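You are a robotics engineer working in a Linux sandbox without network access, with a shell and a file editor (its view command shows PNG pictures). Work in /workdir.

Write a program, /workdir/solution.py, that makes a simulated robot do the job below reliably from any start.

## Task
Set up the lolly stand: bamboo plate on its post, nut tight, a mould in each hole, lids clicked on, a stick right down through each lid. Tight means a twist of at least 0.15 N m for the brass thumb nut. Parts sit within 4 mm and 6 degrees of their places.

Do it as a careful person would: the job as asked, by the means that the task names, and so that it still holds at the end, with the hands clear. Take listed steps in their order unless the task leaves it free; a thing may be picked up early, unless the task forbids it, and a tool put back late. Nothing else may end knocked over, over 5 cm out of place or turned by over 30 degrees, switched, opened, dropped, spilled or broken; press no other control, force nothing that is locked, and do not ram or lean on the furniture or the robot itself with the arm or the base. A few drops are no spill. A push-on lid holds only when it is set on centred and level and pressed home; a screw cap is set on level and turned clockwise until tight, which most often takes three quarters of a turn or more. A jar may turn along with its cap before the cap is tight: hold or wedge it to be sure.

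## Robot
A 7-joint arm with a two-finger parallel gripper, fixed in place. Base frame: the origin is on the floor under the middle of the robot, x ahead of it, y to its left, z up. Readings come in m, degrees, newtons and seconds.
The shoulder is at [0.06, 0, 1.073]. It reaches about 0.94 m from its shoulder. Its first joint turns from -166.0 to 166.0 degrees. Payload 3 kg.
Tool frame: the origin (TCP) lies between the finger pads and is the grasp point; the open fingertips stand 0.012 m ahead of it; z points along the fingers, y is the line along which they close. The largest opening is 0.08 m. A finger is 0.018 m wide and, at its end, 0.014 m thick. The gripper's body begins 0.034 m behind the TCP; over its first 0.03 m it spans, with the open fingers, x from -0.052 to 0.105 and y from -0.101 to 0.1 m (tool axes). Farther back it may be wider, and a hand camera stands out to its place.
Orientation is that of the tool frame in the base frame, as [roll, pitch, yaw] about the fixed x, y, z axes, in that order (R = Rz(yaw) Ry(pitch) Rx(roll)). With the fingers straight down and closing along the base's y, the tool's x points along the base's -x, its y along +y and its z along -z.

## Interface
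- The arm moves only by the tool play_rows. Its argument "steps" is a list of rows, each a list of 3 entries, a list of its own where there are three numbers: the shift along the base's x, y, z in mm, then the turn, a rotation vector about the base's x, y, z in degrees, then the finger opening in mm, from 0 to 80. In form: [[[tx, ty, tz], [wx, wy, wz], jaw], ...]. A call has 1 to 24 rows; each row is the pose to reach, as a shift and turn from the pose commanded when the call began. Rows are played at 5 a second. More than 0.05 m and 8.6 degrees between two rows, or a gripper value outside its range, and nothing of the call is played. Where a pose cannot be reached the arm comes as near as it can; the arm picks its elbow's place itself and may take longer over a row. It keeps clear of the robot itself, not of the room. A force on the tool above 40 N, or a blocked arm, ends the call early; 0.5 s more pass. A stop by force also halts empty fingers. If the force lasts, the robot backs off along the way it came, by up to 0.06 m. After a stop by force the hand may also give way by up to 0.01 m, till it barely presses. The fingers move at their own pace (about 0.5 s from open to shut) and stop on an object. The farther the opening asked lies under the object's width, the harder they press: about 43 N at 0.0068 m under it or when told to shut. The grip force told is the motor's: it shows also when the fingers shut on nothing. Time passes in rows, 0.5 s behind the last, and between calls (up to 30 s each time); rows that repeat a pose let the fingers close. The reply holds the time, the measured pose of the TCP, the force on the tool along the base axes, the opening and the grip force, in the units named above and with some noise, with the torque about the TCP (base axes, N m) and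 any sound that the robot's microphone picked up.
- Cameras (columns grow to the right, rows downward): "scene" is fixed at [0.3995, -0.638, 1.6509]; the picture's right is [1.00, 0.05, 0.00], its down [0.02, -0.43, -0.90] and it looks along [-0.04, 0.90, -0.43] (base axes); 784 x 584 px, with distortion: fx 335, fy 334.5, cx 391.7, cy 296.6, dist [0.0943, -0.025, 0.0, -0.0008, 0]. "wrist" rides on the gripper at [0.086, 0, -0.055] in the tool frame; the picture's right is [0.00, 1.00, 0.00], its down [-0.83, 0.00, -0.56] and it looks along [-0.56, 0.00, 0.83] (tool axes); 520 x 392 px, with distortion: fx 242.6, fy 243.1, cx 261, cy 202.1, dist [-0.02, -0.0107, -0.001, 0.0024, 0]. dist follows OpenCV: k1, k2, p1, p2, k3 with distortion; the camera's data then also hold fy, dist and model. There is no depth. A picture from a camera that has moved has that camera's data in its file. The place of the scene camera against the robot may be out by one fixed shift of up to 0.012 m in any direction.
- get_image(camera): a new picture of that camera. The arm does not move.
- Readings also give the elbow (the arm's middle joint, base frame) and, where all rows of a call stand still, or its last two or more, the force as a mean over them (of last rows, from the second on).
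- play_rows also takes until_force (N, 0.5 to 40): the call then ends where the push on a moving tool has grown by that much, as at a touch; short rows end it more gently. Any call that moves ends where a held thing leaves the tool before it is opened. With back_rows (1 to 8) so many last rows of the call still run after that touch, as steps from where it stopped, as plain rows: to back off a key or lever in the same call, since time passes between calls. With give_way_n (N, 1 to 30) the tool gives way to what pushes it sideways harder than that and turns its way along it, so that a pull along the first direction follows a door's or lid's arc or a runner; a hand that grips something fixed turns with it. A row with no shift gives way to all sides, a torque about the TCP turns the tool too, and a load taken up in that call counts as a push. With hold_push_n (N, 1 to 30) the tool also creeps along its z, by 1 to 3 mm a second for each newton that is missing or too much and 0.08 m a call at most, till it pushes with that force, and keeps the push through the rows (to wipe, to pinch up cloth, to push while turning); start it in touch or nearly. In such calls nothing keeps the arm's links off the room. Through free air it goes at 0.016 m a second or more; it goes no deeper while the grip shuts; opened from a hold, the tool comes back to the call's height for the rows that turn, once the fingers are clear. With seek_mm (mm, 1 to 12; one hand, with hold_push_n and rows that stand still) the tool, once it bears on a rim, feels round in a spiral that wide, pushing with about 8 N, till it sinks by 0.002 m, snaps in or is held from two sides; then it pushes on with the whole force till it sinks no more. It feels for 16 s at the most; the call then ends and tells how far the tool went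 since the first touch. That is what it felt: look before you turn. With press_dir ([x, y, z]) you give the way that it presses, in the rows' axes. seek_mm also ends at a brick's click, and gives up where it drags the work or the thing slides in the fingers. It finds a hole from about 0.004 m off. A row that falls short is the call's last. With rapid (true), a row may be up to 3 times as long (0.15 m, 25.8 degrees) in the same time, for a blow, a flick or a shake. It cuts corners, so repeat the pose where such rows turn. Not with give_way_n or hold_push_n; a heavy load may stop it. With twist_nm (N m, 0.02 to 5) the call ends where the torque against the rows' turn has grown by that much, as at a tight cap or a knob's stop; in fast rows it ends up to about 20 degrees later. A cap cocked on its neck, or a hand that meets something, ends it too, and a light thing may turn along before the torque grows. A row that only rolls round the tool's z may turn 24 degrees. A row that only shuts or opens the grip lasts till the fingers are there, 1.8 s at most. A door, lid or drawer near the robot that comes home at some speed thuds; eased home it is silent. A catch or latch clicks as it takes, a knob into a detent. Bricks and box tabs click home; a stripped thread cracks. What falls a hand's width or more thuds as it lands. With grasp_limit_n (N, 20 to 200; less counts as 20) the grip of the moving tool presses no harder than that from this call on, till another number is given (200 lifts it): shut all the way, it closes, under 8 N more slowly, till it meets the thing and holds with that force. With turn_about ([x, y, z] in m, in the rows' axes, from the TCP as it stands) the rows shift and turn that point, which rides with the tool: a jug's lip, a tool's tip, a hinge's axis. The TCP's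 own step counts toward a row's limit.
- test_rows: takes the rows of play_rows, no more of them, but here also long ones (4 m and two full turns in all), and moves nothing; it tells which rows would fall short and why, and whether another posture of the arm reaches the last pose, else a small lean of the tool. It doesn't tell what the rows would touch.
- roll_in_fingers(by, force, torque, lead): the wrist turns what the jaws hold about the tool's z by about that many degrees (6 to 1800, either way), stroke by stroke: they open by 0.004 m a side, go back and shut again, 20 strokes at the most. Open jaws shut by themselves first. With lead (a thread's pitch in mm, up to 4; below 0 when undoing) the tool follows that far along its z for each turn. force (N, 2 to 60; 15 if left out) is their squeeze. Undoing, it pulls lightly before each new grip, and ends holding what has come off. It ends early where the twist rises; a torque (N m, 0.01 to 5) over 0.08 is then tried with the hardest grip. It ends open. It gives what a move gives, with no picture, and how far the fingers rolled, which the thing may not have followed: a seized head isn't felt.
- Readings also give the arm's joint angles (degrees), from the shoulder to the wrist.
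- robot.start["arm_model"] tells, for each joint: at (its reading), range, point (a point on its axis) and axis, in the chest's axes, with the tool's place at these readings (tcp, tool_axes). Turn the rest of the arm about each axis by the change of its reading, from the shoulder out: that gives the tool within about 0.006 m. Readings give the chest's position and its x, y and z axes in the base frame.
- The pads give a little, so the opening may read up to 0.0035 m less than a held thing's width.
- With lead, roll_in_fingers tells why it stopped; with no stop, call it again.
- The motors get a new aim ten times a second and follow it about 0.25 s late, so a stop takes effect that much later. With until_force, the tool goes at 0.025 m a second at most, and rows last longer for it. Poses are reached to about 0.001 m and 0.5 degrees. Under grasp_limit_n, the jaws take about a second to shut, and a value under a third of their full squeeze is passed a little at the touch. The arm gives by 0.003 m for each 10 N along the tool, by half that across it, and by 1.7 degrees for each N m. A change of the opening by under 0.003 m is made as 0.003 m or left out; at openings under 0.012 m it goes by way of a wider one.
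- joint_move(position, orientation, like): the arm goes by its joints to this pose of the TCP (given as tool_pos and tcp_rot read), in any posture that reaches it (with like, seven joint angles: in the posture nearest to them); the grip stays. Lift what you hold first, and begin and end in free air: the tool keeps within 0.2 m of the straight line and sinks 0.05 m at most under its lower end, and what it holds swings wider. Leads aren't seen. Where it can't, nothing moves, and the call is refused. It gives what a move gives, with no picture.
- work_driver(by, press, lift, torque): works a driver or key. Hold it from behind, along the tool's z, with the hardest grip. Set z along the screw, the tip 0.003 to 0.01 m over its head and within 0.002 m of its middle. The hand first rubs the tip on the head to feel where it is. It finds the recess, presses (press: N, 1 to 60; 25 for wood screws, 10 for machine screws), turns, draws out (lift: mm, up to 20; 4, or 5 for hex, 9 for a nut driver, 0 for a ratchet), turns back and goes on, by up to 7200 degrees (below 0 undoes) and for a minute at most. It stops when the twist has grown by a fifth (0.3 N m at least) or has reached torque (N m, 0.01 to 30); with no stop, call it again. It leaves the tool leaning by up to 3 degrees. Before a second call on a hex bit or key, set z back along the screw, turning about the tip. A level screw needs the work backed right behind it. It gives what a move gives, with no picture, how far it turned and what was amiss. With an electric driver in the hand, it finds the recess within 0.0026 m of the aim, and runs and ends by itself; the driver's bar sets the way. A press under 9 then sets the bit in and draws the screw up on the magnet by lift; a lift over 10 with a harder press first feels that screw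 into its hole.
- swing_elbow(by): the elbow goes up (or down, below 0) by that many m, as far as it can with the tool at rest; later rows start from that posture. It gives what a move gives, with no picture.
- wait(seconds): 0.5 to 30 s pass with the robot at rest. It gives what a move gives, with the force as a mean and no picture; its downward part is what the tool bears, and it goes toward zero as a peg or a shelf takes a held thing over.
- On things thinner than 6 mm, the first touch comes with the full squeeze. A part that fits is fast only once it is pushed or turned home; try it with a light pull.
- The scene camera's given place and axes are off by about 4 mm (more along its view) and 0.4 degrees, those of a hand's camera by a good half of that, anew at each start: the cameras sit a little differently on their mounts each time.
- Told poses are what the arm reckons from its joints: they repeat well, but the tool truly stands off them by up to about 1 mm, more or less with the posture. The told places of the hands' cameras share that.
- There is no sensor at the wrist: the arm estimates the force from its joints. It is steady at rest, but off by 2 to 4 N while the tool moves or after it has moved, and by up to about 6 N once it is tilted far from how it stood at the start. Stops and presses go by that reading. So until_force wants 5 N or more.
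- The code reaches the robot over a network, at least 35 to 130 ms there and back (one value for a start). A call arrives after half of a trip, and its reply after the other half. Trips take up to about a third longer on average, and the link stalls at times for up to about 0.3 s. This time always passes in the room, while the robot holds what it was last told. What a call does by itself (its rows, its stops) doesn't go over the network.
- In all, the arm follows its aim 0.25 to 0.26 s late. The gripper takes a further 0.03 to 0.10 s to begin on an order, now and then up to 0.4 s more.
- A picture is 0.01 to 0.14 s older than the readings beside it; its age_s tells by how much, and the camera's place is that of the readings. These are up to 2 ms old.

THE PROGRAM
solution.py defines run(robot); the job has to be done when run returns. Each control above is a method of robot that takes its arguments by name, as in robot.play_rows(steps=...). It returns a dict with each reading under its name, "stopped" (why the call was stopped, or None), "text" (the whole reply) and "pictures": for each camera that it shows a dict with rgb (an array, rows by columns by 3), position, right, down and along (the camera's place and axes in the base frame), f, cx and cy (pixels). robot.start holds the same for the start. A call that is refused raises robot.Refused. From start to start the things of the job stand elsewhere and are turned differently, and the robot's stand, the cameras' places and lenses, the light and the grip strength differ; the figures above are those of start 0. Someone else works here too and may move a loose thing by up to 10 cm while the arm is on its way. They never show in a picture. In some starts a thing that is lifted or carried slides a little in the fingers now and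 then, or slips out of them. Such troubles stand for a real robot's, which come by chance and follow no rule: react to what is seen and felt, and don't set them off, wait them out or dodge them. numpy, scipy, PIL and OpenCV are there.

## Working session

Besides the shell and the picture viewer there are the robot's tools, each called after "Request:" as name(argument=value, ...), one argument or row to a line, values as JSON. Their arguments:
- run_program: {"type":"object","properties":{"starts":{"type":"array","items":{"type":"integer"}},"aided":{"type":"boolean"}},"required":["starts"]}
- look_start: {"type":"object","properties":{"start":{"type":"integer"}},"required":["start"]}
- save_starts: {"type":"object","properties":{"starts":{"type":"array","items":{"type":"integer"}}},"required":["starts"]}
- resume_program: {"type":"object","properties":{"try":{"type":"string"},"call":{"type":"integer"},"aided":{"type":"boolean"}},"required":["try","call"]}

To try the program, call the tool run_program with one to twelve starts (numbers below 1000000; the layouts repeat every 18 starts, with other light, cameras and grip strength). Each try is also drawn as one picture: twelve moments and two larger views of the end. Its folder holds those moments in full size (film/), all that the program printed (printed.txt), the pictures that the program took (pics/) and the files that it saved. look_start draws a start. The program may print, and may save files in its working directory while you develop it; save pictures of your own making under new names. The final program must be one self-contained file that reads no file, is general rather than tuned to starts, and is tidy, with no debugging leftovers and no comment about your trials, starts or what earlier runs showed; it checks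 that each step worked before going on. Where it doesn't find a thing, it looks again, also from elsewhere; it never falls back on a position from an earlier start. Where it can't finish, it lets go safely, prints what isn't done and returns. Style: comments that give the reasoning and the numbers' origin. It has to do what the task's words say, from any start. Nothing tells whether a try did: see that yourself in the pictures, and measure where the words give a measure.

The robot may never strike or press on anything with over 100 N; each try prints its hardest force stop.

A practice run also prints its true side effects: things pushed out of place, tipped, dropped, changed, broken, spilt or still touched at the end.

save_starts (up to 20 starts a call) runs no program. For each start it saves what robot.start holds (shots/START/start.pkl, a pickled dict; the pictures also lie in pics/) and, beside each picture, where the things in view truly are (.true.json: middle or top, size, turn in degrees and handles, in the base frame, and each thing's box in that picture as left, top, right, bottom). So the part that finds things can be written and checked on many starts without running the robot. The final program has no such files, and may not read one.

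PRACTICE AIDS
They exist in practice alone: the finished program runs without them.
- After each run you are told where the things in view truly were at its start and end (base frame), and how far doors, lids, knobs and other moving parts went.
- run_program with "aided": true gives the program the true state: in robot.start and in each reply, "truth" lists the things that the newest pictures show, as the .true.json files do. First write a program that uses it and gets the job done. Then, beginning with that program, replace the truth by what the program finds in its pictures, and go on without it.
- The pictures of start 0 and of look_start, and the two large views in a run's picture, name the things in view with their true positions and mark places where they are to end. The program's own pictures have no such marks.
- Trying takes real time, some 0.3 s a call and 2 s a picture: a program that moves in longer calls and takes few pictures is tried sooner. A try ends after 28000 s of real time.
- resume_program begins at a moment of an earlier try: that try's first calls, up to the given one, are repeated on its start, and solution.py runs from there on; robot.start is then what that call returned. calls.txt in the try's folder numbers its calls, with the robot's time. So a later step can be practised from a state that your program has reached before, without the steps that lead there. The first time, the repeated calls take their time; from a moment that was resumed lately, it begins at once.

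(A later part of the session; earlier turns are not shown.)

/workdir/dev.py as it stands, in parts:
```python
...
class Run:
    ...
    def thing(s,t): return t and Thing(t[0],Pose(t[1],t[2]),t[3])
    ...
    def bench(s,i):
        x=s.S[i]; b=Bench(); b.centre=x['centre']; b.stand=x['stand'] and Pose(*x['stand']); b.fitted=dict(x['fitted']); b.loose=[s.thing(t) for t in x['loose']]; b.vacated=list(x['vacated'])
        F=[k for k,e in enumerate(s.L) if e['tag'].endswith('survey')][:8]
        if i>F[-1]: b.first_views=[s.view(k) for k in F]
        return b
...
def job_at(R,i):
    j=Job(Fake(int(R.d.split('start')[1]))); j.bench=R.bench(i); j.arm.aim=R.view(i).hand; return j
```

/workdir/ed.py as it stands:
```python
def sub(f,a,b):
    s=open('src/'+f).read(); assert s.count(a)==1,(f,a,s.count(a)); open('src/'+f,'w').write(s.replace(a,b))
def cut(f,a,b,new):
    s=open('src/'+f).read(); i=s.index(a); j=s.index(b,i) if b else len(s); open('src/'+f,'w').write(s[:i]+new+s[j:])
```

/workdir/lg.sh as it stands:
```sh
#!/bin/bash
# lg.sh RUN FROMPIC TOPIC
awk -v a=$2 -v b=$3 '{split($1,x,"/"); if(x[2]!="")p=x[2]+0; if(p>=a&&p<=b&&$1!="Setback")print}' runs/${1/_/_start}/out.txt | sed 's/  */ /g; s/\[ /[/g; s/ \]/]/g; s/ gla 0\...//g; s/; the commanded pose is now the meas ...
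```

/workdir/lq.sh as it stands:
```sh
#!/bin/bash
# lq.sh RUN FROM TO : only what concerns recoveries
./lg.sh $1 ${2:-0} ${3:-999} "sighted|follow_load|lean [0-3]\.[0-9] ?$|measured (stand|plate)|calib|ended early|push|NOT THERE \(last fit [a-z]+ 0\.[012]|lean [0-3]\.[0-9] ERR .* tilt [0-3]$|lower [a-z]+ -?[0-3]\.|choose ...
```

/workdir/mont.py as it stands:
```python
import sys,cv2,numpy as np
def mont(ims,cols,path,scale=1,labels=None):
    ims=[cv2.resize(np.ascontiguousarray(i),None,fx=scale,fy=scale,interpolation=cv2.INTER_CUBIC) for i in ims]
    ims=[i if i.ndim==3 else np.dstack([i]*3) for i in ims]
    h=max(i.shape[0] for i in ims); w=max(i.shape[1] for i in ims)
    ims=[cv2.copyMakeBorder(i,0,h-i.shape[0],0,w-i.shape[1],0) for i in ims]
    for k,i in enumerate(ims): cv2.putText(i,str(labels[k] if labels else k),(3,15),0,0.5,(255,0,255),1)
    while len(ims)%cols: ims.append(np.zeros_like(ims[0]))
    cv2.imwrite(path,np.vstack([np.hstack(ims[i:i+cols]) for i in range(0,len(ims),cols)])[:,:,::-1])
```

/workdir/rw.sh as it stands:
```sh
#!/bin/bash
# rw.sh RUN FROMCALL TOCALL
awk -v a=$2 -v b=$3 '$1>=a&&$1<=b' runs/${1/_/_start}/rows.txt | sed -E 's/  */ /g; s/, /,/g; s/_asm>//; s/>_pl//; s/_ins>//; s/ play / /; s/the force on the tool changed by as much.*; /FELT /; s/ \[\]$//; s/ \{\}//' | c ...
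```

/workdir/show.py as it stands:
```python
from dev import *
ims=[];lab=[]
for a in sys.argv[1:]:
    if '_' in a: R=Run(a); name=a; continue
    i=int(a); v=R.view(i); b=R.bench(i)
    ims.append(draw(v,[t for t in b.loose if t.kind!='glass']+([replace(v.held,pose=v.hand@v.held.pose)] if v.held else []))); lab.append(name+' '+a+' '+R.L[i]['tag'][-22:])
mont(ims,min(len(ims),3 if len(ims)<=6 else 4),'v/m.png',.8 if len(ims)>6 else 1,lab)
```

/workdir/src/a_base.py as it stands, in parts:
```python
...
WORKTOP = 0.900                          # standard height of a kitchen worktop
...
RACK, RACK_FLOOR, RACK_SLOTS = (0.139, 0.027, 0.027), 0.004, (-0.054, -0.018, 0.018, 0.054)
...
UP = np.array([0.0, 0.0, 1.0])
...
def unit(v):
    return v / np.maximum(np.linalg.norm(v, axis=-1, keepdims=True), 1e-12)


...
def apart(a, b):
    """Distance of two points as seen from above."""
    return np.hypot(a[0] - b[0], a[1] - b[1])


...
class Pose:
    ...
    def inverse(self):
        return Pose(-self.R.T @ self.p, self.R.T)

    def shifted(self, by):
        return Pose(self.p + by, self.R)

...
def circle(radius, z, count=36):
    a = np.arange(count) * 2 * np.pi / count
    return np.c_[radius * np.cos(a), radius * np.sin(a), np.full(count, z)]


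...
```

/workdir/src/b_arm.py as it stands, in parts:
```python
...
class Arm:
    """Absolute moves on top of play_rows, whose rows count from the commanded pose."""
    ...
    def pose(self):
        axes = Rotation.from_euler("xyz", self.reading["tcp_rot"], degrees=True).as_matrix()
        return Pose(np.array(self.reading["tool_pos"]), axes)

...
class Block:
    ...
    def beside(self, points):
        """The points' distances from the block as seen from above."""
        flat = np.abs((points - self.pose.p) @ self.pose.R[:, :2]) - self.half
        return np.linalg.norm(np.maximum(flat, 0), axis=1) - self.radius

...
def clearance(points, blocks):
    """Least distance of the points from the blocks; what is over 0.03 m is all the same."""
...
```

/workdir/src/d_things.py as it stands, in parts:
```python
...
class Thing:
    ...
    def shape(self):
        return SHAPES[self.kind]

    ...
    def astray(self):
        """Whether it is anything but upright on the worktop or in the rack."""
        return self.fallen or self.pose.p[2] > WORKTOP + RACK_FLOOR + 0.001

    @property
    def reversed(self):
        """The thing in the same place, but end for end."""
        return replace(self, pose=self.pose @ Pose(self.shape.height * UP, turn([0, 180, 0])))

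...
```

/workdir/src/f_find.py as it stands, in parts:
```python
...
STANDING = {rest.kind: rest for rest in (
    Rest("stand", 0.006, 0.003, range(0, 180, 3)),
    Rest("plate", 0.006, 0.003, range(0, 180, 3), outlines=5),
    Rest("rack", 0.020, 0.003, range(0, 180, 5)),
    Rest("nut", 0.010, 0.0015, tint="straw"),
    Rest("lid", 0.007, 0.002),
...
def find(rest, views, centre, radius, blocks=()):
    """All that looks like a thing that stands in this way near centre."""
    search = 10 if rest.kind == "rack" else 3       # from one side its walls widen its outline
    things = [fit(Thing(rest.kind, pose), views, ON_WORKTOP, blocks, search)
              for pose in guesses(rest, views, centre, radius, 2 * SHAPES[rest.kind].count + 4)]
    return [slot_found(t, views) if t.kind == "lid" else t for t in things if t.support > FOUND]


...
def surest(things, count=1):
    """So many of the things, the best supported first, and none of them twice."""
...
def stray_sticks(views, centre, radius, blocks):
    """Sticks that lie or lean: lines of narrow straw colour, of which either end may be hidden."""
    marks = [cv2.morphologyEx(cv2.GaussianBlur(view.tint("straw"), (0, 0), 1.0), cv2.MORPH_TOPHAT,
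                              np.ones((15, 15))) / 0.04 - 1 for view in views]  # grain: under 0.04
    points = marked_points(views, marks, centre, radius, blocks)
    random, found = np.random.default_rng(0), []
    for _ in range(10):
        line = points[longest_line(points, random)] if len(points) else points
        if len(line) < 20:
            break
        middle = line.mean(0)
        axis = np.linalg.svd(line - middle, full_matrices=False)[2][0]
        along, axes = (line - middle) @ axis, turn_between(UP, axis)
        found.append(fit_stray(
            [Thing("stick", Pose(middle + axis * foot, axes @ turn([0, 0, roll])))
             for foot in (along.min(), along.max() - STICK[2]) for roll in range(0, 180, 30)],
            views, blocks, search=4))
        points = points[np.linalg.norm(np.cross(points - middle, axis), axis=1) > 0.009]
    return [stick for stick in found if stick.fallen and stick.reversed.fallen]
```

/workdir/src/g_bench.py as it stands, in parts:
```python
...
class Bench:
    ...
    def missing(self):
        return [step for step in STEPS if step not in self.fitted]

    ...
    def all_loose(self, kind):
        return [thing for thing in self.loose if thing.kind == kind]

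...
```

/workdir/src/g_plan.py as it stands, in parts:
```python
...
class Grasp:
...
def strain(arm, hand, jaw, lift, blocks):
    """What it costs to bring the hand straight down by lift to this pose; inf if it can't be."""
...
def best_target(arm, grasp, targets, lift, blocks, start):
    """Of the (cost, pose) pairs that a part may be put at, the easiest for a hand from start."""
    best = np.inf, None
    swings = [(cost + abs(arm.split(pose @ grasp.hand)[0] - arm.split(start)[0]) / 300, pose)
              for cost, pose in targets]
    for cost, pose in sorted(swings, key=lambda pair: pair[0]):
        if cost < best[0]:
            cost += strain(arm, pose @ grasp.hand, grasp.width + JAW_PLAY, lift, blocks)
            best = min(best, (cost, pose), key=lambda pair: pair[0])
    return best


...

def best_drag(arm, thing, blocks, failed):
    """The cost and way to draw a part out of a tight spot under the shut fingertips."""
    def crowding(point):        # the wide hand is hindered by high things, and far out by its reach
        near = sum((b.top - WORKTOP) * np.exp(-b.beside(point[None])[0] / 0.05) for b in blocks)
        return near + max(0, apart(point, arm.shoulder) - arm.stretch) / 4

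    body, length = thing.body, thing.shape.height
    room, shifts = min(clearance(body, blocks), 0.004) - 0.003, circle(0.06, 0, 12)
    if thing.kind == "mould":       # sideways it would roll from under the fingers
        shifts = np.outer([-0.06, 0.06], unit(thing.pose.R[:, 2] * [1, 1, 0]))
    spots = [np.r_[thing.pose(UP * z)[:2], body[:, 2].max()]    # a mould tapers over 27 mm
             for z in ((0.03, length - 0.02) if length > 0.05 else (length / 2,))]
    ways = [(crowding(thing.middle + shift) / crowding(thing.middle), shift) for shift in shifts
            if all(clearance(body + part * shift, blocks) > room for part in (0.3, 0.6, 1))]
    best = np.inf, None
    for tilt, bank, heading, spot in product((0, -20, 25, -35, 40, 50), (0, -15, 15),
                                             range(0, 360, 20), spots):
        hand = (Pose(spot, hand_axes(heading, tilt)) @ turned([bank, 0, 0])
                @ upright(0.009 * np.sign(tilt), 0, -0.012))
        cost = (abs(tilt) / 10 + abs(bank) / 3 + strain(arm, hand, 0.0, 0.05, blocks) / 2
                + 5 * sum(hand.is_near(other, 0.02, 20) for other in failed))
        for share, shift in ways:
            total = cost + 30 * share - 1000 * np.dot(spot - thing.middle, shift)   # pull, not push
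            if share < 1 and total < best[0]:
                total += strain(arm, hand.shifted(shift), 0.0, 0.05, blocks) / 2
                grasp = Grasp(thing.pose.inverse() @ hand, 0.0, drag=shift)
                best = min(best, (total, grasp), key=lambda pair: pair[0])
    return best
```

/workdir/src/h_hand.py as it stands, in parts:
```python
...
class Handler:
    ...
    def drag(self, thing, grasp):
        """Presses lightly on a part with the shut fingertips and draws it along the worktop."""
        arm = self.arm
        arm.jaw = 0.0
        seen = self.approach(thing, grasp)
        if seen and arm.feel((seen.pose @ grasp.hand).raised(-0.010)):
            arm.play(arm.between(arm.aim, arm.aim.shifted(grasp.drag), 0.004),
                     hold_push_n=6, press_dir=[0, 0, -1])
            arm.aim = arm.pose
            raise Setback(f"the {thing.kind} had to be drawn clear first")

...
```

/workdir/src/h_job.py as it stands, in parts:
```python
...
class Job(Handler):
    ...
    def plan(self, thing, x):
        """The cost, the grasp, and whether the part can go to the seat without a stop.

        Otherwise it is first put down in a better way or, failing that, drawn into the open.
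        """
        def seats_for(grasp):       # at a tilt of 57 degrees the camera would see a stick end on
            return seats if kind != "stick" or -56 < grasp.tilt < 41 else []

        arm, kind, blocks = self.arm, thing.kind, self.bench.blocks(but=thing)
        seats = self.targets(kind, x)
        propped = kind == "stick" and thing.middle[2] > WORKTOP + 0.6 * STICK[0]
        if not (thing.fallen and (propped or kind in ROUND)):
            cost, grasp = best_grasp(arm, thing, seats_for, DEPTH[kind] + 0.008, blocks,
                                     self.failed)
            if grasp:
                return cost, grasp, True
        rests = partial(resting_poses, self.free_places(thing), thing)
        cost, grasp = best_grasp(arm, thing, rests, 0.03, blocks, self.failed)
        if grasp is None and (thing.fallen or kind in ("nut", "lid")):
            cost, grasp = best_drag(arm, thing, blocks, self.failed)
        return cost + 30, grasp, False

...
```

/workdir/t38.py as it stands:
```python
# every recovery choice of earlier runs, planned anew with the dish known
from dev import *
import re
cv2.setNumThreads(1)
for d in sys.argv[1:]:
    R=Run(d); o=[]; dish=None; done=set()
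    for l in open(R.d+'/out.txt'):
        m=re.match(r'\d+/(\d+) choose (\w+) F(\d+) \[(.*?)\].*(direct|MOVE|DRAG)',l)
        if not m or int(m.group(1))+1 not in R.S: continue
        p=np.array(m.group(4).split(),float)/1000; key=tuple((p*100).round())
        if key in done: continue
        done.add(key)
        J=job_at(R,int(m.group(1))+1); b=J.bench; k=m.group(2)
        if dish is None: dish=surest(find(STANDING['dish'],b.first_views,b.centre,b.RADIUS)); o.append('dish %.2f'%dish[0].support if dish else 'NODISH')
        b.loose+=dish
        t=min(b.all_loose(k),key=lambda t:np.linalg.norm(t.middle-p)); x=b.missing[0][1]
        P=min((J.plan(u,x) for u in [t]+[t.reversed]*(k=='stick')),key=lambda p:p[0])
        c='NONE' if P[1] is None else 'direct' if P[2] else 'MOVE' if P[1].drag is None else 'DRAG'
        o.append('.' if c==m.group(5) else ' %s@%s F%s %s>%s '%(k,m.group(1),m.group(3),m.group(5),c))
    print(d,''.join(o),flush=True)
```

```bash
cd /workdir && python - <<'E'
from ed import *
cut('g_plan.py','def best_drag(','''    best = np.inf, None
    for tilt, bank''','''def best_drag(arm, thing, blocks, free, failed):
    """The cost and way to draw a part out of a tight spot, towards one of the free places."""
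    def crowding(point):        # the wide hand is hindered by high things, and far out by its reach
        near = sum((b.top - WORKTOP) * np.exp(-b.beside(point[None])[0] / 0.05) for b in blocks)
        return (near + max(0, apart(point, arm.shoulder) - arm.stretch) / 4
                + min((apart(point, place) for place in free), default=0) / 4)

    def along(shift):
        return np.linspace(0 * shift, shift, 1 + round(np.linalg.norm(shift) / 0.02))[1:]

    body, length, directions = thing.body, thing.shape.height, circle(1, 0, 24)
    room = min(clearance(body, blocks), 0.004) - 0.003
    if thing.kind == "mould":       # sideways it would roll from under the fingers
        directions = np.outer([-1, 1], unit(thing.pose.R[:, 2] * [1, 1, 0]))
    spots = [np.r_[thing.pose(UP * z)[:2], body[:, 2].max()]    # a mould tapers over 27 mm
             for z in ((0.03, length - 0.02) if length > 0.05 else (length / 2,))]
    ways = [(crowding(thing.middle + shift) / crowding(thing.middle) + far, shift)
            for far in (0.06, 0.12, 0.18) for shift in far * directions
            if all(clearance(body + part, blocks) > room for part in along(shift))]
''')
cut('g_plan.py','''        for share, shift in ways:''','''                grasp = Grasp(thing.pose.inverse() @ hand, 0.0''','''        for share, shift in sorted(ways, key=lambda way: way[0]):
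            total = cost + 30 * share - 60 * np.dot(spot - thing.middle, unit(shift))   # pull it
            if share < 1.06 and total < best[0]:
                total += max(strain(arm, hand.shifted(part), 0.0, 0.05, blocks)
                             for part in along(shift)[2::3]) / 2
''')
sub('h_job.py','best_drag(arm, thing, blocks, self.failed)','best_drag(arm, thing, blocks, self.bench.vacated, self.failed)')
s=open('t38.py').read().replace("x=b.missing[0][1]","x=[m for m in b.missing if m[0]==k and (k!='stick' or ('lid',m[1]) in b.fitted)][0][1]; t0=time.time()").replace("import re","import re,time").replace("else 'DRAG'","else 'DRAG%s/%.0fs'%(np.int32(P[1].drag[:2]*1000),time.time()-t0)")
open('t38.py','w').write(s)
E
export OMP_NUM_THREADS=1; (timeout 560 python t38.py runs/017_start* runs/020_start{23,27,30} > o0.txt 2>&1 & timeout 560 python t38.py runs/030_start{7,9,16,1,4,14} runs/029_start{7,14} > o1.txt 2>&1; wait); cat o0.txt o1.txt | cut -c1-350
```

```text
runs/017_start1 dish 0.96.. stick@306 F8 DRAG>DRAG[-127 -127]/1s . stick@314 F9 direct>DRAG[-127 -127]/1s 
runs/017_start12 dish 0.97 nut@80 F180 MOVE>DRAG[ -31 -115]/1s ...........
runs/017_start5 dish 0.89......
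runs/017_start9 dish 0.97 lid@214 F7 MOVE>DRAG[-103  -59]/1s . stick@261 F90 DRAG>DRAG[  90 -155]/4s  stick@285 F90 direct>MOVE  stick@311 F90 DRAG>MOVE  stick@343 F90 direct>MOVE 
runs/020_start23 
runs/020_start27 dish 0.91..
runs/020_start30 
runs/030_start7 dish 0.95 stick@127 F90 MOVE>DRAG[ 51 -30]/3s 
runs/030_start9 dish 0.97.. stick@166 F90 DRAG>NONE  stick@190 F90 direct>NONE  stick@209 F90 direct>NONE 
runs/030_start16 dish 0.87 stick@149 F90 DRAG>DRAG[ 57 -15]/3s  stick@161 F90 DRAG>DRAG[115 -31]/3s .
runs/030_start1 dish 0.95.......
runs/030_start4 dish 0.91 stick@125 F90 direct>MOVE ...
runs/030_start14 dish 0.95....
runs/029_start7 dish 0.94 stick@142 F90 DRAG>DRAG[   0 -180]/5s . stick@178 F80 direct>DRAG[-155  -89]/2s  stick@190 F94 direct>DRAG[-155  -89]/2s 
runs/029_start14 dish 0.94.... lid@234 F24 MOVE>DRAG[ 127 -127]/1s  lid@236 F150 MOVE>DRAG[ 84 -84]/1s .... stick@367 F132 direct>MOVE 
```

```bash
cd /workdir && cat > t39.py <<'E'
from dev import *
cv2.setNumThreads(1)
def setup(d,i,k):
    R=Run(d); J=job_at(R,i+1); b=J.bench
    b.loose+=surest(find(STANDING['dish'],b.first_views,b.centre,b.RADIUS))
    t=max([t for t in b.all_loose(k) if t.astray],key=lambda t:t.support); return J,b,t,[m for m in b.missing if m[0]==k][0][1]
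def say(P): return 'NONE' if P[1] is None else 'direct' if P[2] else 'MOVE' if P[1].drag is None else 'DRAG'
if __name__=='__main__':
  for a in (('017_12',80,'nut'),('017_9',214,'lid'),('029_14',234,'lid'),('030_9',166,'stick')):
    J,b,t,x=setup(*a); inv=b.stand.inverse(); o=[say(J.plan(t,x))]
    bend=Arm.bend; Arm.bend=lambda s,p:90; P=J.plan(t,x); Arm.bend=bend; o.append(say(P)); 
    if P[1]: o.append('bend %.0f'%J.arm.bend(t.pose@P[1].hand))
    print(a,o,np.int32(1000*inv(t.middle)),[(u.kind,np.int32(1000*inv(u.middle))[:2].tolist(),round(float(u.support),2)) for u in b.loose if u.kind in('glass','dish','rack')])
E
OMP_NUM_THREADS=1 python t39.py
```

```text
('017_12', 80, 'nut') ['DRAG', 'MOVE', 'bend -6'] [83 47  7] [('rack', [-229, -28], 0.89), ('glass', [10, -200], 0.81), ('glass', [260, -407], 0.66), ('glass', [407, -200], 0.55), ('glass', [-120, -395], 0.55), ('dish', [-100, -166], 0.97)]
('017_9', 214, 'lid') ['DRAG', 'MOVE', 'bend 4'] [-21  54  16] [('rack', [-254, -72], 0.83), ('glass', [5, -213], 0.78), ('glass', [-180, -416], 0.56), ('glass', [405, -159], 0.55), ('glass', [335, -324], 0.52), ('dish', [-108, -192], 0.97)]
('029_14', 234, 'lid') ['DRAG', 'DRAG', 'bend 70'] [-150 -214   28] [('rack', [-212, -80], 0.81), ('glass', [50, -215], 0.86), ('glass', [415, -171], 0.59), ('glass', [272, -389], 0.57), ('glass', [-30, -506], 0.55), ('dish', [-65, -196], 0.94)]
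('030_9', 166, 'stick') ['NONE', 'NONE'] [  -2 -128    1] [('rack', [-252, -75], 0.93), ('glass', [7, -214], 0.8), ('glass', [338, -324], 0.55), ('glass', [407, -159], 0.55), ('glass', [-177, -417], 0.53), ('dish', [-107, -195], 0.97)]
```

```bash
cd /workdir && python - <<'E'
from ed import *
sub('g_plan.py','''    ways = [(crowding(thing.middle + shift) / crowding(thing.middle) + far, shift)
            for far in (0.06, 0.12, 0.18) for shift in far * directions
            if all(clearance(body + part, blocks) > room for part in along(shift))]
''','''    ways = [(30 * crowding(thing.middle + shift) / crowding(thing.middle) + 100 * far, shift)
            for far in (0.06, 0.12, 0.18) for shift in far * directions
            if crowding(thing.middle + shift) < crowding(thing.middle)
            and all(clearance(body + part, blocks) > room for part in along(shift))]
''')
sub('g_plan.py','''        for share, shift in sorted(ways, key=lambda way: way[0]):
            total = cost + 30 * share - 60 * np.dot(spot - thing.middle, unit(shift))   # pull it
            if share < 1.06 and total < best[0]:
''','''        for toll, shift in sorted(ways, key=lambda way: way[0]):
            total = cost + toll - 60 * np.dot(spot - thing.middle, unit(shift))     # pull, not push
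            if total < best[0]:
''')
sub('h_job.py','''            cost, grasp = best_drag(arm, thing, blocks, self.bench.vacated, self.failed)
        return cost + 30, grasp, False
''','''            cost, grasp = best_drag(arm, thing, blocks, self.bench.vacated, self.failed)
            cost += 15
        return cost + 30, grasp, False
''')
E
sed -n '/    def plan/,/    def fetch/p' src/h_job.py | head -42; python build.py log drop
```

```text
    def plan(self, thing, x):
        """The cost, the grasp, and whether the part can go to the seat without a stop.

        Otherwise it is first put down in a better way or, failing that, drawn into the open.
        """
        def seats_for(grasp):       # at a tilt of 57 degrees the camera would see a stick end on
            return seats if kind != "stick" or -56 < grasp.tilt < 41 else []

        arm, kind, blocks = self.arm, thing.kind, self.bench.blocks(but=thing)
        seats = self.targets(kind, x)
        propped = kind == "stick" and thing.middle[2] > WORKTOP + 0.6 * STICK[0]
        if not (thing.fallen and (propped or kind in ROUND)):
            cost, grasp = best_grasp(arm, thing, seats_for, DEPTH[kind] + 0.008, blocks,
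                                     self.failed)
            if grasp:
                return cost, grasp, True
        rests = partial(resting_poses, self.free_places(thing), thing)
        cost, grasp = best_grasp(arm, thing, rests, 0.03, blocks, self.failed)
        if grasp is None and (thing.fallen or kind in ("nut", "lid")):
            cost, grasp = best_drag(arm, thing, blocks, self.bench.vacated, self.failed)
            cost += 15
        return cost + 30, grasp, False

    def choose(self, kind, x):
        """The loose part of this kind to go for next, with its plan."""
        things = self.bench.all_loose(kind)
        things += [thing.reversed for thing in things if kind == "stick" and thing.fallen]
        plans = []
        for thing in things:
            cost, grasp, direct = self.plan(thing, x)
            # Fallen parts come first, since they may be in the way, then the nearest, so that
            # none is carried over another. Doubtful finds and earlier failures come last.
            radius = 0.02 + thing.fallen * thing.shape.height / 2
            failures = sum(apart(hand.p, thing.middle) < radius for hand in self.failed)
            cost += (-80 * thing.astray + 30 * apart(thing.middle, self.bench.stand.p)
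                     + 400 * max(0, 0.5 + 0.2 * thing.astray - thing.support) + 40 * failures)
            plans += [(cost, thing, grasp, direct)] if grasp else []
        if not plans:
            raise Setback(f"no loose {kind} can be seen and gripped")
        return min(plans, key=lambda plan: plan[0])[1:]

    def fetch(self, kind, x, anyhow=False):
```

Request:
run_program(
  starts=[3,6,8,11,12,17],
  aided=true,
)

```text
start 3: the program ran to its end; ended at 1571 s after 830 calls; force stops 0; side effects: none; picture: runs/031_start3/film.png
truly, at the start (base frame, m): lolly stand middle [0.679, 0.025, 0.933], turned -87.0 degrees; bamboo plate middle [0.591, -0.014, 0.904], turned -90.0 degrees; lolly mould middle [0.569, 0.149, 0.939], turned -27.0 degrees; lolly stick middle [0.755, -0.303, 0.967], turned 0.0 degrees; lolly mould middle [0.634, 0.219, 0.939], turned 111.0 degrees; lolly stick middle [0.755, -0.27, 0.967], turned 0.0 degrees; lolly mould middle [0.791, 0.058, 0.939], turned -21.0 degrees; lolly stick middle [0.755, -0.231, 0.967], turned 0.0 degrees; lolly mould middle [0.706, 0.238, 0.939], turned -93.0 degrees; lolly stick middle [0.755, -0.195, 0.967], turned 0.0 degrees; brass thumb nut middle [0.556, 0.243, 0.907], turned -146.0 degrees; slotted lid middle [0.548, -0.198, 0.911], turned -119.0 degrees; slotted lid middle [0.571, -0.296, 0.911], turned -101.0 degrees; slotted lid middle [0.637, -0.204, 0.911], turned -55.0 degrees; slotted lid middle [0.702, -0.291, 0.911], turned -90.0 degrees
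truly, at the end (base frame, m): lolly stand middle [0.679, 0.025, 0.933], turned -87.0 degrees; bamboo plate middle [0.679, 0.025, 0.95], turned -87.0 degrees; lolly mould middle [0.674, 0.118, 0.949], turned -64.0 degrees; lolly stick middle [0.676, 0.067, 0.976], turned 5.0 degrees; lolly mould middle [0.683, -0.016, 0.949], turned 115.0 degrees; lolly stick middle [0.682, -0.017, 0.976], turned 4.0 degrees; lolly mould middle [0.685, -0.067, 0.949], turned -18.0 degrees; lolly stick middle [0.673, 0.118, 0.977], turned -7.0 degrees; lolly mould middle [0.676, 0.067, 0.949], turned 172.0 degrees; lolly stick middle [0.686, -0.067, 0.976], turned 3.0 degrees; brass thumb nut middle [0.679, 0.025, 0.961], turned -165.0 degrees; slotted lid middle [0.683, -0.016, 0.991], turned -177.0 degrees; slotted lid middle [0.676, 0.067, 0.991], turned -176.0 degrees; slotted lid middle [0.685, -0.067, 0.991], turned 4.0 degrees; slotted lid middle [0.674, 0.118, 0.991], turned -7.0 degrees; dried date middle [0.852, -0.106, 0.915], turned -95.0 degrees
 0.84 gla 0.73 gla 0.55 gla 0.54
The lolly stand is set up.

start 6: the program ran to its end; ended at 1073 s after 600 calls; force stops 1, the hardest at 43 N; side effects: none; picture: runs/031_start6/film.png
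truly, at the start (base frame, m): lolly stand middle [0.364, 0.598, 0.933], turned -45.0 degrees; bamboo plate middle [0.309, 0.471, 0.904], turned -48.0 degrees; lolly mould middle [0.256, 0.781, 0.939], turned -39.0 degrees; lolly stick middle [0.642, 0.426, 0.967], turned 45.0 degrees; lolly mould middle [0.189, 0.68, 0.939], turned 31.0 degrees; lolly stick middle [0.618, 0.449, 0.967], turned 45.0 degrees; lolly mould middle [0.439, 0.662, 0.939], turned 137.0 degrees; lolly stick middle [0.591, 0.477, 0.967], turned 45.0 degrees; lolly mould middle [0.184, 0.804, 0.939], turned 33.0 degrees; lolly stick middle [0.565, 0.502, 0.967], turned 45.0 degrees; brass thumb nut middle [0.182, 0.614, 0.907], turned -48.0 degrees; slotted lid middle [0.45, 0.373, 0.911], turned -62.0 degrees; slotted lid middle [0.626, 0.359, 0.911], turned -46.0 degrees; slotted lid middle [0.497, 0.475, 0.911], turned -34.0 degrees; slotted lid middle [0.553, 0.388, 0.911], turned -22.0 degrees
truly, at the end (base frame, m): lolly stand middle [0.364, 0.597, 0.933], turned -45.0 degrees; bamboo plate middle [0.364, 0.597, 0.95], turned -45.0 degrees; lolly mould middle [0.334, 0.626, 0.949], turned -35.0 degrees; lolly stick middle [0.333, 0.625, 0.977], turned 43.0 degrees; lolly mould middle [0.394, 0.567, 0.949], turned -24.0 degrees; lolly stick middle [0.395, 0.568, 0.977], turned 43.0 degrees; lolly mould middle [0.429, 0.532, 0.949], turned 133.0 degrees; lolly stick middle [0.297, 0.662, 0.977], turned -133.0 degrees; lolly mould middle [0.298, 0.662, 0.949], turned 70.0 degrees; lolly stick middle [0.429, 0.531, 0.977], turned 45.0 degrees; brass thumb nut middle [0.364, 0.597, 0.961], turned -75.0 degrees; slotted lid middle [0.429, 0.532, 0.991], turned -135.0 degrees; slotted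 lid middle [0.334, 0.626, 0.991], turned -136.0 degrees; slotted lid middle [0.298, 0.662, 0.991], turned 46.0 degrees; slotted lid middle [0.394, 0.567, 0.991], turned 45.0 degrees; dried date middle [0.572, 0.634, 0.915], turned -50.0 degrees
 0.91 gla 0.66 gla 0.66 gla 0.57
The lolly stand is set up.

start 8: the program ran to its end; ended at 1164 s after 646 calls; force stops 0; side effects: none; picture: runs/031_start8/film.png
truly, at the start (base frame, m): lolly stand middle [0.488, 0.48, 0.933], turned -47.0 degrees; bamboo plate middle [0.356, 0.345, 0.904], turned -43.0 degrees; lolly mould middle [0.37, 0.599, 0.939], turned 6.0 degrees; lolly stick middle [0.712, 0.285, 0.967], turned 45.0 degrees; lolly mould middle [0.188, 0.531, 0.939], turned 25.0 degrees; lolly stick middle [0.689, 0.308, 0.967], turned 45.0 degrees; lolly mould middle [0.492, 0.672, 0.939], turned 148.0 degrees; lolly stick middle [0.661, 0.336, 0.967], turned 45.0 degrees; lolly mould middle [0.239, 0.572, 0.939], turned 120.0 degrees; lolly stick middle [0.636, 0.361, 0.967], turned 45.0 degrees; brass thumb nut middle [0.231, 0.451, 0.907], turned 9.0 degrees; slotted lid middle [0.53, 0.249, 0.911], turned -30.0 degrees; slotted lid middle [0.584, 0.18, 0.911], turned -24.0 degrees; slotted lid middle [0.577, 0.312, 0.911], turned -28.0 degrees; slotted lid middle [0.635, 0.232, 0.911], turned -47.0 degrees
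truly, at the end (base frame, m): lolly stand middle [0.487, 0.479, 0.933], turned -47.0 degrees; bamboo plate middle [0.488, 0.479, 0.95], turned -47.0 degrees; lolly mould middle [0.552, 0.41, 0.949], turned 29.0 degrees; lolly stick middle [0.516, 0.447, 0.976], turned 42.0 degrees; lolly mould middle [0.425, 0.547, 0.949], turned -32.0 degrees; lolly stick middle [0.426, 0.547, 0.976], turned 43.0 degrees; lolly mould middle [0.516, 0.447, 0.949], turned 111.0 degrees; lolly stick middle [0.46, 0.51, 0.976], turned 42.0 degrees; lolly mould middle [0.459, 0.51, 0.949], turned 58.0 degrees; lolly stick middle [0.553, 0.411, 0.976], turned 43.0 degrees; brass thumb nut middle [0.487, 0.479, 0.961], turned -8.0 degrees; slotted lid middle [0.516, 0.447, 0.991], turned 41.0 degrees; slotted lid middle [0.425, 0.547, 0.991], turned 43.0 degrees; slotted lid middle [0.552, 0.41, 0.991], turned 43.0 degrees; slotted lid middle [0.459, 0.51, 0.991], turned 42.0 degrees; dried date middle [0.642, 0.492, 0.915], turned -50.0 degrees
 0.73 gla 0.76 gla 0.61 gla 0.61
The lolly stand is set up.

start 11: the program ran to its end; ended at 1930 s after 926 calls; force stops 0; side effects: none; picture: runs/031_start11/film.png
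truly, at the start (base frame, m): lolly stand middle [0.466, 0.591, 0.933], turned -50.0 degrees; bamboo plate middle [0.355, 0.462, 0.904], turned -46.0 degrees; lolly mould middle [0.215, 0.685, 0.939], turned -35.0 degrees; lolly stick middle [0.677, 0.391, 0.967], turned 45.0 degrees; lolly mould middle [0.172, 0.738, 0.939], turned 36.0 degrees; lolly stick middle [0.654, 0.414, 0.967], turned 45.0 degrees; lolly mould middle [0.311, 0.616, 0.939], turned 42.0 degrees; lolly stick middle [0.626, 0.442, 0.967], turned 45.0 degrees; lolly mould middle [0.318, 0.763, 0.939], turned -1.0 degrees; lolly stick middle [0.6, 0.467, 0.967], turned 45.0 degrees; brass thumb nut middle [0.177, 0.548, 0.907], turned 27.0 degrees; slotted lid middle [0.481, 0.445, 0.911], turned -47.0 degrees; slotted lid middle [0.476, 0.298, 0.911], turned -24.0 degrees; slotted lid middle [0.508, 0.364, 0.911], turned -30.0 degrees; slotted lid middle [0.582, 0.319, 0.911], turned -50.0 degrees
truly, at the end (base frame, m): lolly stand middle [0.467, 0.591, 0.933], turned -50.0 degrees; bamboo plate middle [0.467, 0.591, 0.95], turned -50.0 degrees; lolly mould middle [0.527, 0.521, 0.949], turned -25.0 degrees; lolly stick middle [0.439, 0.624, 0.976], turned 39.0 degrees; lolly mould middle [0.439, 0.623, 0.949], turned -5.0 degrees; lolly stick middle [0.493, 0.561, 0.976], turned 42.0 degrees; lolly mould middle [0.408, 0.662, 0.949], turned -110.0 degrees; lolly stick middle [0.544, 0.499, 0.962], turned 38.0 degrees; lolly mould middle [0.493, 0.56, 0.949], turned -62.0 degrees; lolly stick middle [0.527, 0.522, 0.977], turned 42.0 degrees; brass thumb nut middle [0.467, 0.591, 0.961], turned 0.0 degrees; slotted lid middle [0.527, 0.521, 0.991], turned -138.0 degrees; slotted lid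 middle [0.439, 0.623, 0.991], turned 40.0 degrees; slotted lid middle [0.493, 0.56, 0.991], turned 40.0 degrees; slotted lid middle [0.408, 0.662, 0.991], turned 41.0 degrees; teaspoon middle [0.71, 0.471, 0.907], turned -37.0 degrees
ving up: the same step has failed too often
Not done: stick

start 12: the program ran to its end; ended at 1383 s after 752 calls; force stops 0; side effects: none; picture: runs/031_start12/film.png
truly, at the start (base frame, m): lolly stand middle [0.337, 0.444, 0.933], turned 142.0 degrees; bamboo plate middle [0.238, 0.38, 0.904], turned -47.0 degrees; lolly mould middle [0.188, 0.599, 0.939], turned -35.0 degrees; lolly stick middle [0.571, 0.285, 0.967], turned 45.0 degrees; lolly mould middle [0.158, 0.531, 0.939], turned 103.0 degrees; lolly stick middle [0.548, 0.308, 0.967], turned 45.0 degrees; lolly mould middle [0.251, 0.649, 0.939], turned -178.0 degrees; lolly stick middle [0.52, 0.336, 0.967], turned 45.0 degrees; lolly mould middle [0.077, 0.621, 0.939], turned 77.0 degrees; lolly stick middle [0.495, 0.361, 0.967], turned 45.0 degrees; brass thumb nut middle [0.076, 0.518, 0.907], turned -66.0 degrees; slotted lid middle [0.38, 0.216, 0.911], turned -45.0 degrees; slotted lid middle [0.434, 0.138, 0.911], turned -52.0 degrees; slotted lid middle [0.428, 0.275, 0.911], turned -46.0 degrees; slotted lid middle [0.524, 0.215, 0.911], turned -67.0 degrees; drinking glass middle [0.449, 0.605, 0.955], turned -45.0 degrees
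truly, at the end (base frame, m): lolly stand middle [0.337, 0.444, 0.933], turned 142.0 degrees; bamboo plate middle [0.337, 0.444, 0.95], turned -38.0 degrees; lolly mould middle [0.304, 0.47, 0.949], turned -174.0 degrees; lolly stick middle [0.304, 0.471, 0.976], turned 50.0 degrees; lolly mould middle [0.409, 0.386, 0.949], turned 95.0 degrees; lolly stick middle [0.37, 0.417, 0.976], turned 51.0 degrees; lolly mould middle [0.37, 0.418, 0.949], turned 173.0 degrees; lolly stick middle [0.264, 0.502, 0.976], turned 53.0 degrees; lolly mould middle [0.265, 0.502, 0.949], turned 18.0 degrees; lolly stick middle [0.409, 0.386, 0.976], turned -128.0 degrees; brass thumb nut middle [0.337, 0.444, 0.961], turned -89.0 degrees; slotted lid middle [0.37, 0.418, 0.991], turned -128.0 degrees; slotted lid middle [0.265, 0.502, 0.991], turned 53.0 degrees; slotted lid middle [0.409, 0.386, 0.991], turned -128.0 degrees; slotted lid middle [0.304, 0.47, 0.991], turned -129.0 degrees; dried date middle [0.501, 0.492, 0.915], turned -50.0 degrees
 0.91 gla 0.77 gla 0.59 gla 0.58
The lolly stand is set up.

start 17: the program ran to its end; ended at 1157 s after 566 calls; force stops 0; side effects: lolly lid2 on the floor; picture: runs/031_start17/film.png
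truly, at the start (base frame, m): lolly stand middle [0.725, 0.082, 0.933], turned -88.0 degrees; bamboo plate middle [0.631, 0.066, 0.904], turned -87.0 degrees; lolly mould middle [0.634, 0.248, 0.939], turned -98.0 degrees; lolly stick middle [0.805, -0.203, 0.967], turned 0.0 degrees; lolly mould middle [0.739, 0.317, 0.939], turned 74.0 degrees; lolly stick middle [0.805, -0.17, 0.967], turned 0.0 degrees; lolly mould middle [0.863, 0.092, 0.939], turned -64.0 degrees; lolly stick middle [0.805, -0.131, 0.967], turned 0.0 degrees; lolly mould middle [0.836, 0.275, 0.939], turned -119.0 degrees; lolly stick middle [0.805, -0.095, 0.967], turned 0.0 degrees; brass thumb nut middle [0.625, 0.302, 0.907], turned -74.0 degrees; slotted lid middle [0.614, -0.108, 0.911], turned -94.0 degrees; slotted lid middle [0.642, -0.211, 0.911], turned -93.0 degrees; slotted lid middle [0.698, -0.104, 0.911], turned -119.0 degrees; slotted lid middle [0.74, -0.226, 0.911], turned -84.0 degrees
truly, at the end (base frame, m): lolly stand middle [0.725, 0.081, 0.933], turned -88.0 degrees; bamboo plate middle [0.725, 0.081, 0.95], turned -88.0 degrees; lolly mould middle [0.729, -0.012, 0.949], turned -96.0 degrees; lolly stick middle [0.805, -0.203, 0.967], turned 0.0 degrees; lolly mould middle [0.724, 0.123, 0.949], turned 17.0 degrees; lolly stick middle [0.805, -0.17, 0.967], turned 0.0 degrees; lolly mould middle [0.726, 0.038, 0.949], turned -122.0 degrees; lolly stick middle [0.805, -0.131, 0.967], turned 0.0 degrees; lolly mould middle [0.722, 0.173, 0.949], turned -76.0 degrees; lolly stick middle [0.805, -0.095, 0.967], turned 0.0 degrees; brass thumb nut middle [0.725, 0.081, 0.961], turned -94.0 degrees; slotted lid middle [0.729, -0.012, 0.991], turned -178.0 degrees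; slotted lid middle [0.726, 0.038, 0.991], turned 1.0 degrees; slotted lid middle [0.724, 0.123, 0.991], turned 2.0 degrees; dried date middle [0.902, -0.006, 0.915], turned -95.0 degrees; drinking glass middle [0.945, 0.11, 0.955], turned -90.0 degrees
 failed too often
Not done: lid, stick, stick, stick, stick
```

```bash
cd /workdir && for s in 3 6 8 11 12 17; do echo -n "$s: "; grep -E "^   ! (DROP|a move ended early \(stopped)" runs/031_start$s/out.txt | awk '{printf "%s ", $3}'; echo; done; n=$(grep -n "40 N\|above\|blocked" runs/031_start6/rows.txt | head -1 | cut -d: -f1); ./rw.sh 031_6 $((n-2)) $((n+1)) 270; ./lq.sh 031_11 | awk '/DROP stick/{f=1} f' | grep -v "^Setback\|survey" | cut -c1-100 | uniq | tail -16
```

```text
3: mould mould lid lid stick stick stick stick 
6: nut mould stick stick 
8: nut move move lid lid stick 
11: mould move move move lid lid lid stick stick 
12: nut move mould move move move stick stick 
17: mould lid lid lid 
1 find_work>travel>move 7 2.0 [0.3048,0.2166,1.2498] [-179.9,0.2,-138.6] [0.9,0.9,-0.2] 0.04 0.08 [70.2,-43.9,-18.2,129.2,-12.6,93.0,14.7]
 ! DROP stick row 18 of 30
250 OK ('stick', -0.042)
 ! DROP stick row 2 of 10
263 choose stick F90 [416 471 901] head 148 lean [0 50 0] at 118 direct
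265 measured stick 0.95 moved [-0.7 -0.4 0.] 0.1 lean 90.0 ERR [-0.8 1.9 0.5] tilt 90
265 close_on dz -2.1 open 8.8
268 lower stick -7.1 [1.8, -1.5, 0.9]
268 press PRESS
270 measured stick 0.76 moved [1.8 -0.9 1.1] 1.8 lean 0.4 ERR [0.4 -0.2 1.6] tilt 180
270 OK ('stick', 0.042)
 ! the same step has failed too often 0.03
Giving up: the same step has failed too often
Not done: stick
```

```bash
cd /workdir && python - <<'E'
from ed import *
sub('d_things.py','''        return self.fallen or self.pose.p[2] > WORKTOP + RACK_FLOOR + 0.001
''','''        level = self.pose.p[2] - WORKTOP
        return self.fallen or (abs(level - RACK_FLOOR) > 0.0015 if self.kind == "stick"
                               else level > 0.005)
''')
sub('f_find.py','''    return [stick for stick in found if stick.fallen and stick.reversed.fallen]''','''    return [stick if stick.pose.lean <= 90 else stick.reversed for stick in found]''')
E
grep "stopped in row" runs/031_start6/rows.txt | grep -v "as much as\|torque\|left the tool" | sed -E 's/  */ /g; s/, /,/g' | cut -c1-330
export OMP_NUM_THREADS=1; (FROM=9 STEP=1 timeout 280 python t25.py 031_11 > o0.txt 2>&1 & FROM=1 STEP=2 timeout 280 python t25.py 030_1 030_14 030_4 > o1.txt 2>&1; wait); cat o0.txt o1.txt | cut -c1-170
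```

```text
47 play insert>_pl {'hold_push_n': 8,'seek_mm': 4,'press_dir': [0,0,-1]} 3 92.5 [0.3647,0.5967,0.9597] [-179.7,0.4,-44.9] [1.5,0.0,-0.1] 0.11 0.0536 [53.8,27.6,10.5,97.4,-5.5,55.2,-68.9] stopped in row 3: it sank and bears again,or is held from two sides; the c []
440 play fetch>drag>_pl {'hold_push_n': 6,'press_dir': [0,0,-1]} 22 755.3 [0.5137,0.4553,0.9167] [176.2,1.3,6.5] [7.7,10.2,0.7] 0.56 0.0 [33.0,28.6,14.2,102.2,-11.0,53.8,-134.0] stopped in row 20: the force on the tool passed its limit at 43 N (the read []
031_11 183 lid 37+2s rllssssdgggg  -> lid0 direct
031_11 199 lid 56+2s rllssssdgggg  -> lid0 direct
031_11 234 stick 31+0s rssssdggg stiF10@1 0.68 e2 t11|sti 0.00 e40 t1 -> sti10 direct
031_11 254 stick 36+3s rssssdgggg stiF90@0 0.98 e2 t90|stiF10@0 0.72 e2 t11|sti 0.00 e174 t11|sti 0.00 e134 t11 -> sti90 direct
031_11 273 stick 35+0s rssdgggg stiF10@0 0.74 e2 t11|sti 0.02 e127 t11 -> sti10 direct
031_11 283 stick 32+0s rssdggg stiF10@1 0.68 e2 t11|sti 0.01 e142 t11 -> sti10 direct
031_11 293 stick 32+0s rssdgggg stiF10@0 0.74 e2 t11|sti 0.00 e143 t11 -> sti10 direct
030_1 112 stick 30+1s rssssdgggg stiF90@0 0.97 e1 t90|sti 0.11 e38 t1 -> sti90 MOVE
030_1 146 stick 32+4s rsssdgggg stiF90@0 0.97 e1 t90|sti 0.17 e66 t1 -> sti90 MOVE
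030_1 172 stick 35+3s rsssdggg stiF90@0 0.97 e1 t90|sti 0.20 e43 t1 -> sti90 direct
030_1 204 stick 8+0s rdgggg  -> NONE
030_14 87 lid 72+2s rllssssdgggg  -> lid0 direct
030_14 148 stick 38+1s rsssdg stiF36@70 0.52 e3 t32|sti 0.31 e33 t1 -> sti1 direct
030_14 182 stick 8+0s rdgggg  -> NONE
030_4 116 stick 34+2s rssssdggg stiF90@0 0.94 e0 t90|sti 0.13 e31 t1 -> sti90 MOVE
```

```bash
cd /workdir && grep -B1 -A3 "DRAG" runs/031_start6/out.txt | sed 's/  */ /g' | cut -c1-150 | head -6; ./rw.sh 031_6 438 441 330; grep -h "drag>_pl" runs/0[123]*/rows.txt | sed -E 's/  */ /g; s/, /,/g' | cut -d' ' -f8,12,16-26 | tail -22 | tr '\n' ';' | sed 's/ \[\]//g'; n=$(awk '$2=="PIC" && $1<440{p=$3} END{print p}' runs/031_start6/rows.txt); python show.py 031_6 $((n-2)) $n $((n+8))
```

```text
 ! the stick is not where it should be (last fit stick 0.04)
431/142 choose stick F90 [524 559 901] head 180 lean [0 0 0] at 104 DRAG [ 0 -180 0]
435/144 measured stick 0.96 moved [ 0.2 -0.3 0. ] -0.1 lean 90.0 ERR [ 0.2 -0. 0.5] yaw 0.2 tilt 90
 ! the stick had to be drawn clear first (last fit stick 0.96)
Setback: the stick had to be drawn clear first
438 fetch>drag>feel {'until_force': 6.0} 6 745.4 [0.5127,0.6001,0.9143] [-179.9,0.1,0.0] [1.3,1.8,0.9] -0.04 0.0 [44.5,47.2,12.3,71.6,-10.0,62.1,-122.3] stopped in row 6: FELT th
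439 fetch>drag {'hold_push_n': 6,'press_dir': [0,0,-1]} 22 750.4 [0.5126,0.5142,0.914] [-179.6,-0.1,0.1] [-0.3,6.3,5.4] 0.09 0.0 [37.3,34.1,13.3,94.6,-9.2,52.1,-126.0]
440 fetch>drag {'hold_push_n': 6,'press_dir': [0,0,-1]} 22 755.3 [0.5137,0.4553,0.9167] [176.2,1.3,6.5] [7.7,10.2,0.7] 0.56 0.0 [33.0,28.6,14.2,102.2,-11.0,53.8,-134.0] stopped in row 20: the force on the tool passed its limit at 43 N (the read
441 survey>rise>move 7 757.3 [0.5138,0.4548,1.1696] [177.4,0.6,4.9] [2.4,1.6,0.1] 0.03 0.0 [30.9,17.6,17.8,81.1,-6.8,84.4,-136.1]
1221.1 -0.14;1287.6 -0.03;1508.9 -0.06;1274.9 -0.25;817.5 -0.06;689.6 0.01;917.8 -0.04;989.9 -0.12;950.5 -0.01;1026.9 -0.14;345.1 -0.13;1077.9 0.09;1080.3 -0.04;750.4 0.09;755.3 0.56 in row 20: the force on the tool passed its limit;
```

View /workdir/v/m.png

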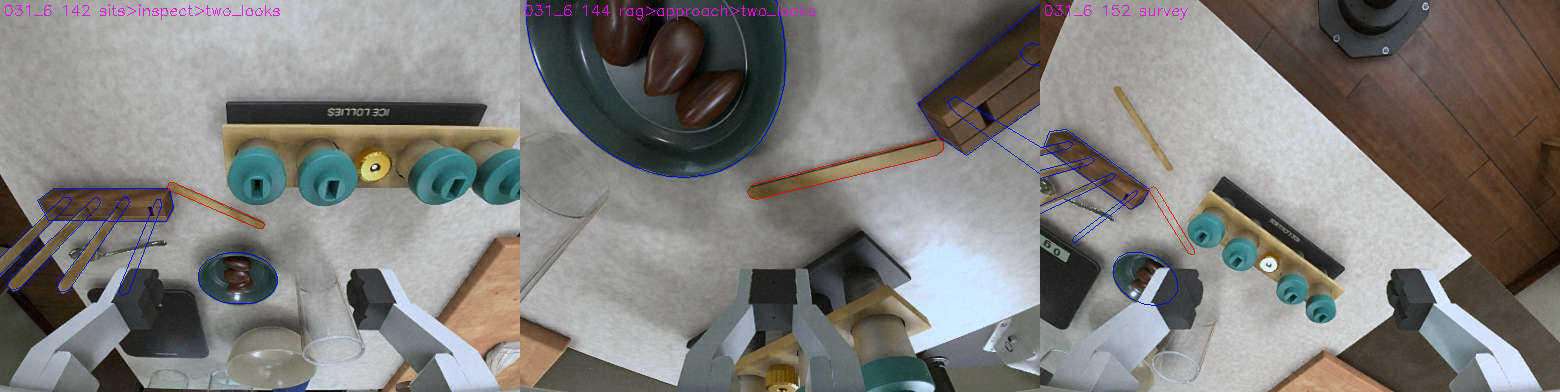

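```bash
cd /workdir && python - <<'E'
from ed import *
sub('g_plan.py','for part in along(shift)[2::3]) / 2','for part in along(shift)) / 2')
sub('h_hand.py','hold_push_n=6, press_dir=[0, 0, -1])','hold_push_n=6, press_dir=[0, 0, -1], until_force=15)')
E
python mk_res.py 031_6 144 "arm.jaw = 0.0
print(arm.play(arm.between(arm.aim, arm.aim.shifted(np.array([0, -0.18, 0])), 0.004), hold_push_n=6, press_dir=[0, 0, -1], until_force=15), arm.pose.p * 1000)"
```

```text
call 435
```

Request:
resume_program(
  try="031_start6",
  call=438,
)

```text
start 6: the program ran to its end; ended at 754 s after 2 calls; force stops 0; side effects: lolly stick2 is still touched; picture: runs/032_start6/film.png
truly, at the start (base frame, m): lolly stand middle [0.364, 0.598, 0.933], turned -45.0 degrees; bamboo plate middle [0.309, 0.471, 0.904], turned -48.0 degrees; lolly mould middle [0.256, 0.781, 0.939], turned -39.0 degrees; lolly stick middle [0.642, 0.426, 0.967], turned 45.0 degrees; lolly mould middle [0.189, 0.68, 0.939], turned 31.0 degrees; lolly stick middle [0.618, 0.449, 0.967], turned 45.0 degrees; lolly mould middle [0.439, 0.662, 0.939], turned 137.0 degrees; lolly stick middle [0.591, 0.477, 0.967], turned 45.0 degrees; lolly mould middle [0.184, 0.804, 0.939], turned 33.0 degrees; lolly stick middle [0.565, 0.502, 0.967], turned 45.0 degrees; brass thumb nut middle [0.182, 0.614, 0.907], turned -48.0 degrees; slotted lid middle [0.45, 0.373, 0.911], turned -62.0 degrees; slotted lid middle [0.626, 0.359, 0.911], turned -46.0 degrees; slotted lid middle [0.497, 0.475, 0.911], turned -34.0 degrees; slotted lid middle [0.553, 0.388, 0.911], turned -22.0 degrees
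truly, at the end (base frame, m): lolly stand middle [0.364, 0.597, 0.933], turned -45.0 degrees; bamboo plate middle [0.364, 0.597, 0.95], turned -45.0 degrees; lolly mould middle [0.334, 0.626, 0.949], turned -34.0 degrees; lolly stick middle [0.642, 0.426, 0.967], turned 45.0 degrees; lolly mould middle [0.394, 0.567, 0.949], turned -24.0 degrees; lolly stick middle [0.618, 0.449, 0.967], turned 45.0 degrees; lolly mould middle [0.429, 0.532, 0.949], turned 133.0 degrees; lolly stick middle [0.589, 0.468, 0.967], turned 44.0 degrees; lolly mould middle [0.298, 0.662, 0.949], turned 70.0 degrees; lolly stick middle [0.522, 0.439, 0.901], turned -161.0 degrees; brass thumb nut middle [0.364, 0.597, 0.961], turned -75.0 degrees; slotted lid middle [0.429, 0.532, 0.991], turned -135.0 degrees; slotted lid middle [0.334, 0.626, 0.991], turned -135.0 degrees; slotted lid middle [0.298, 0.662, 0.991], turned 45.0 degrees; slotted lid middle [0.394, 0.567, 0.991], turned 45.0 degrees; teaspoon middle [0.675, 0.506, 0.907], turned -37.0 degrees
ow's line, as far along as the tool got [508.8 477.6 914.4]
```

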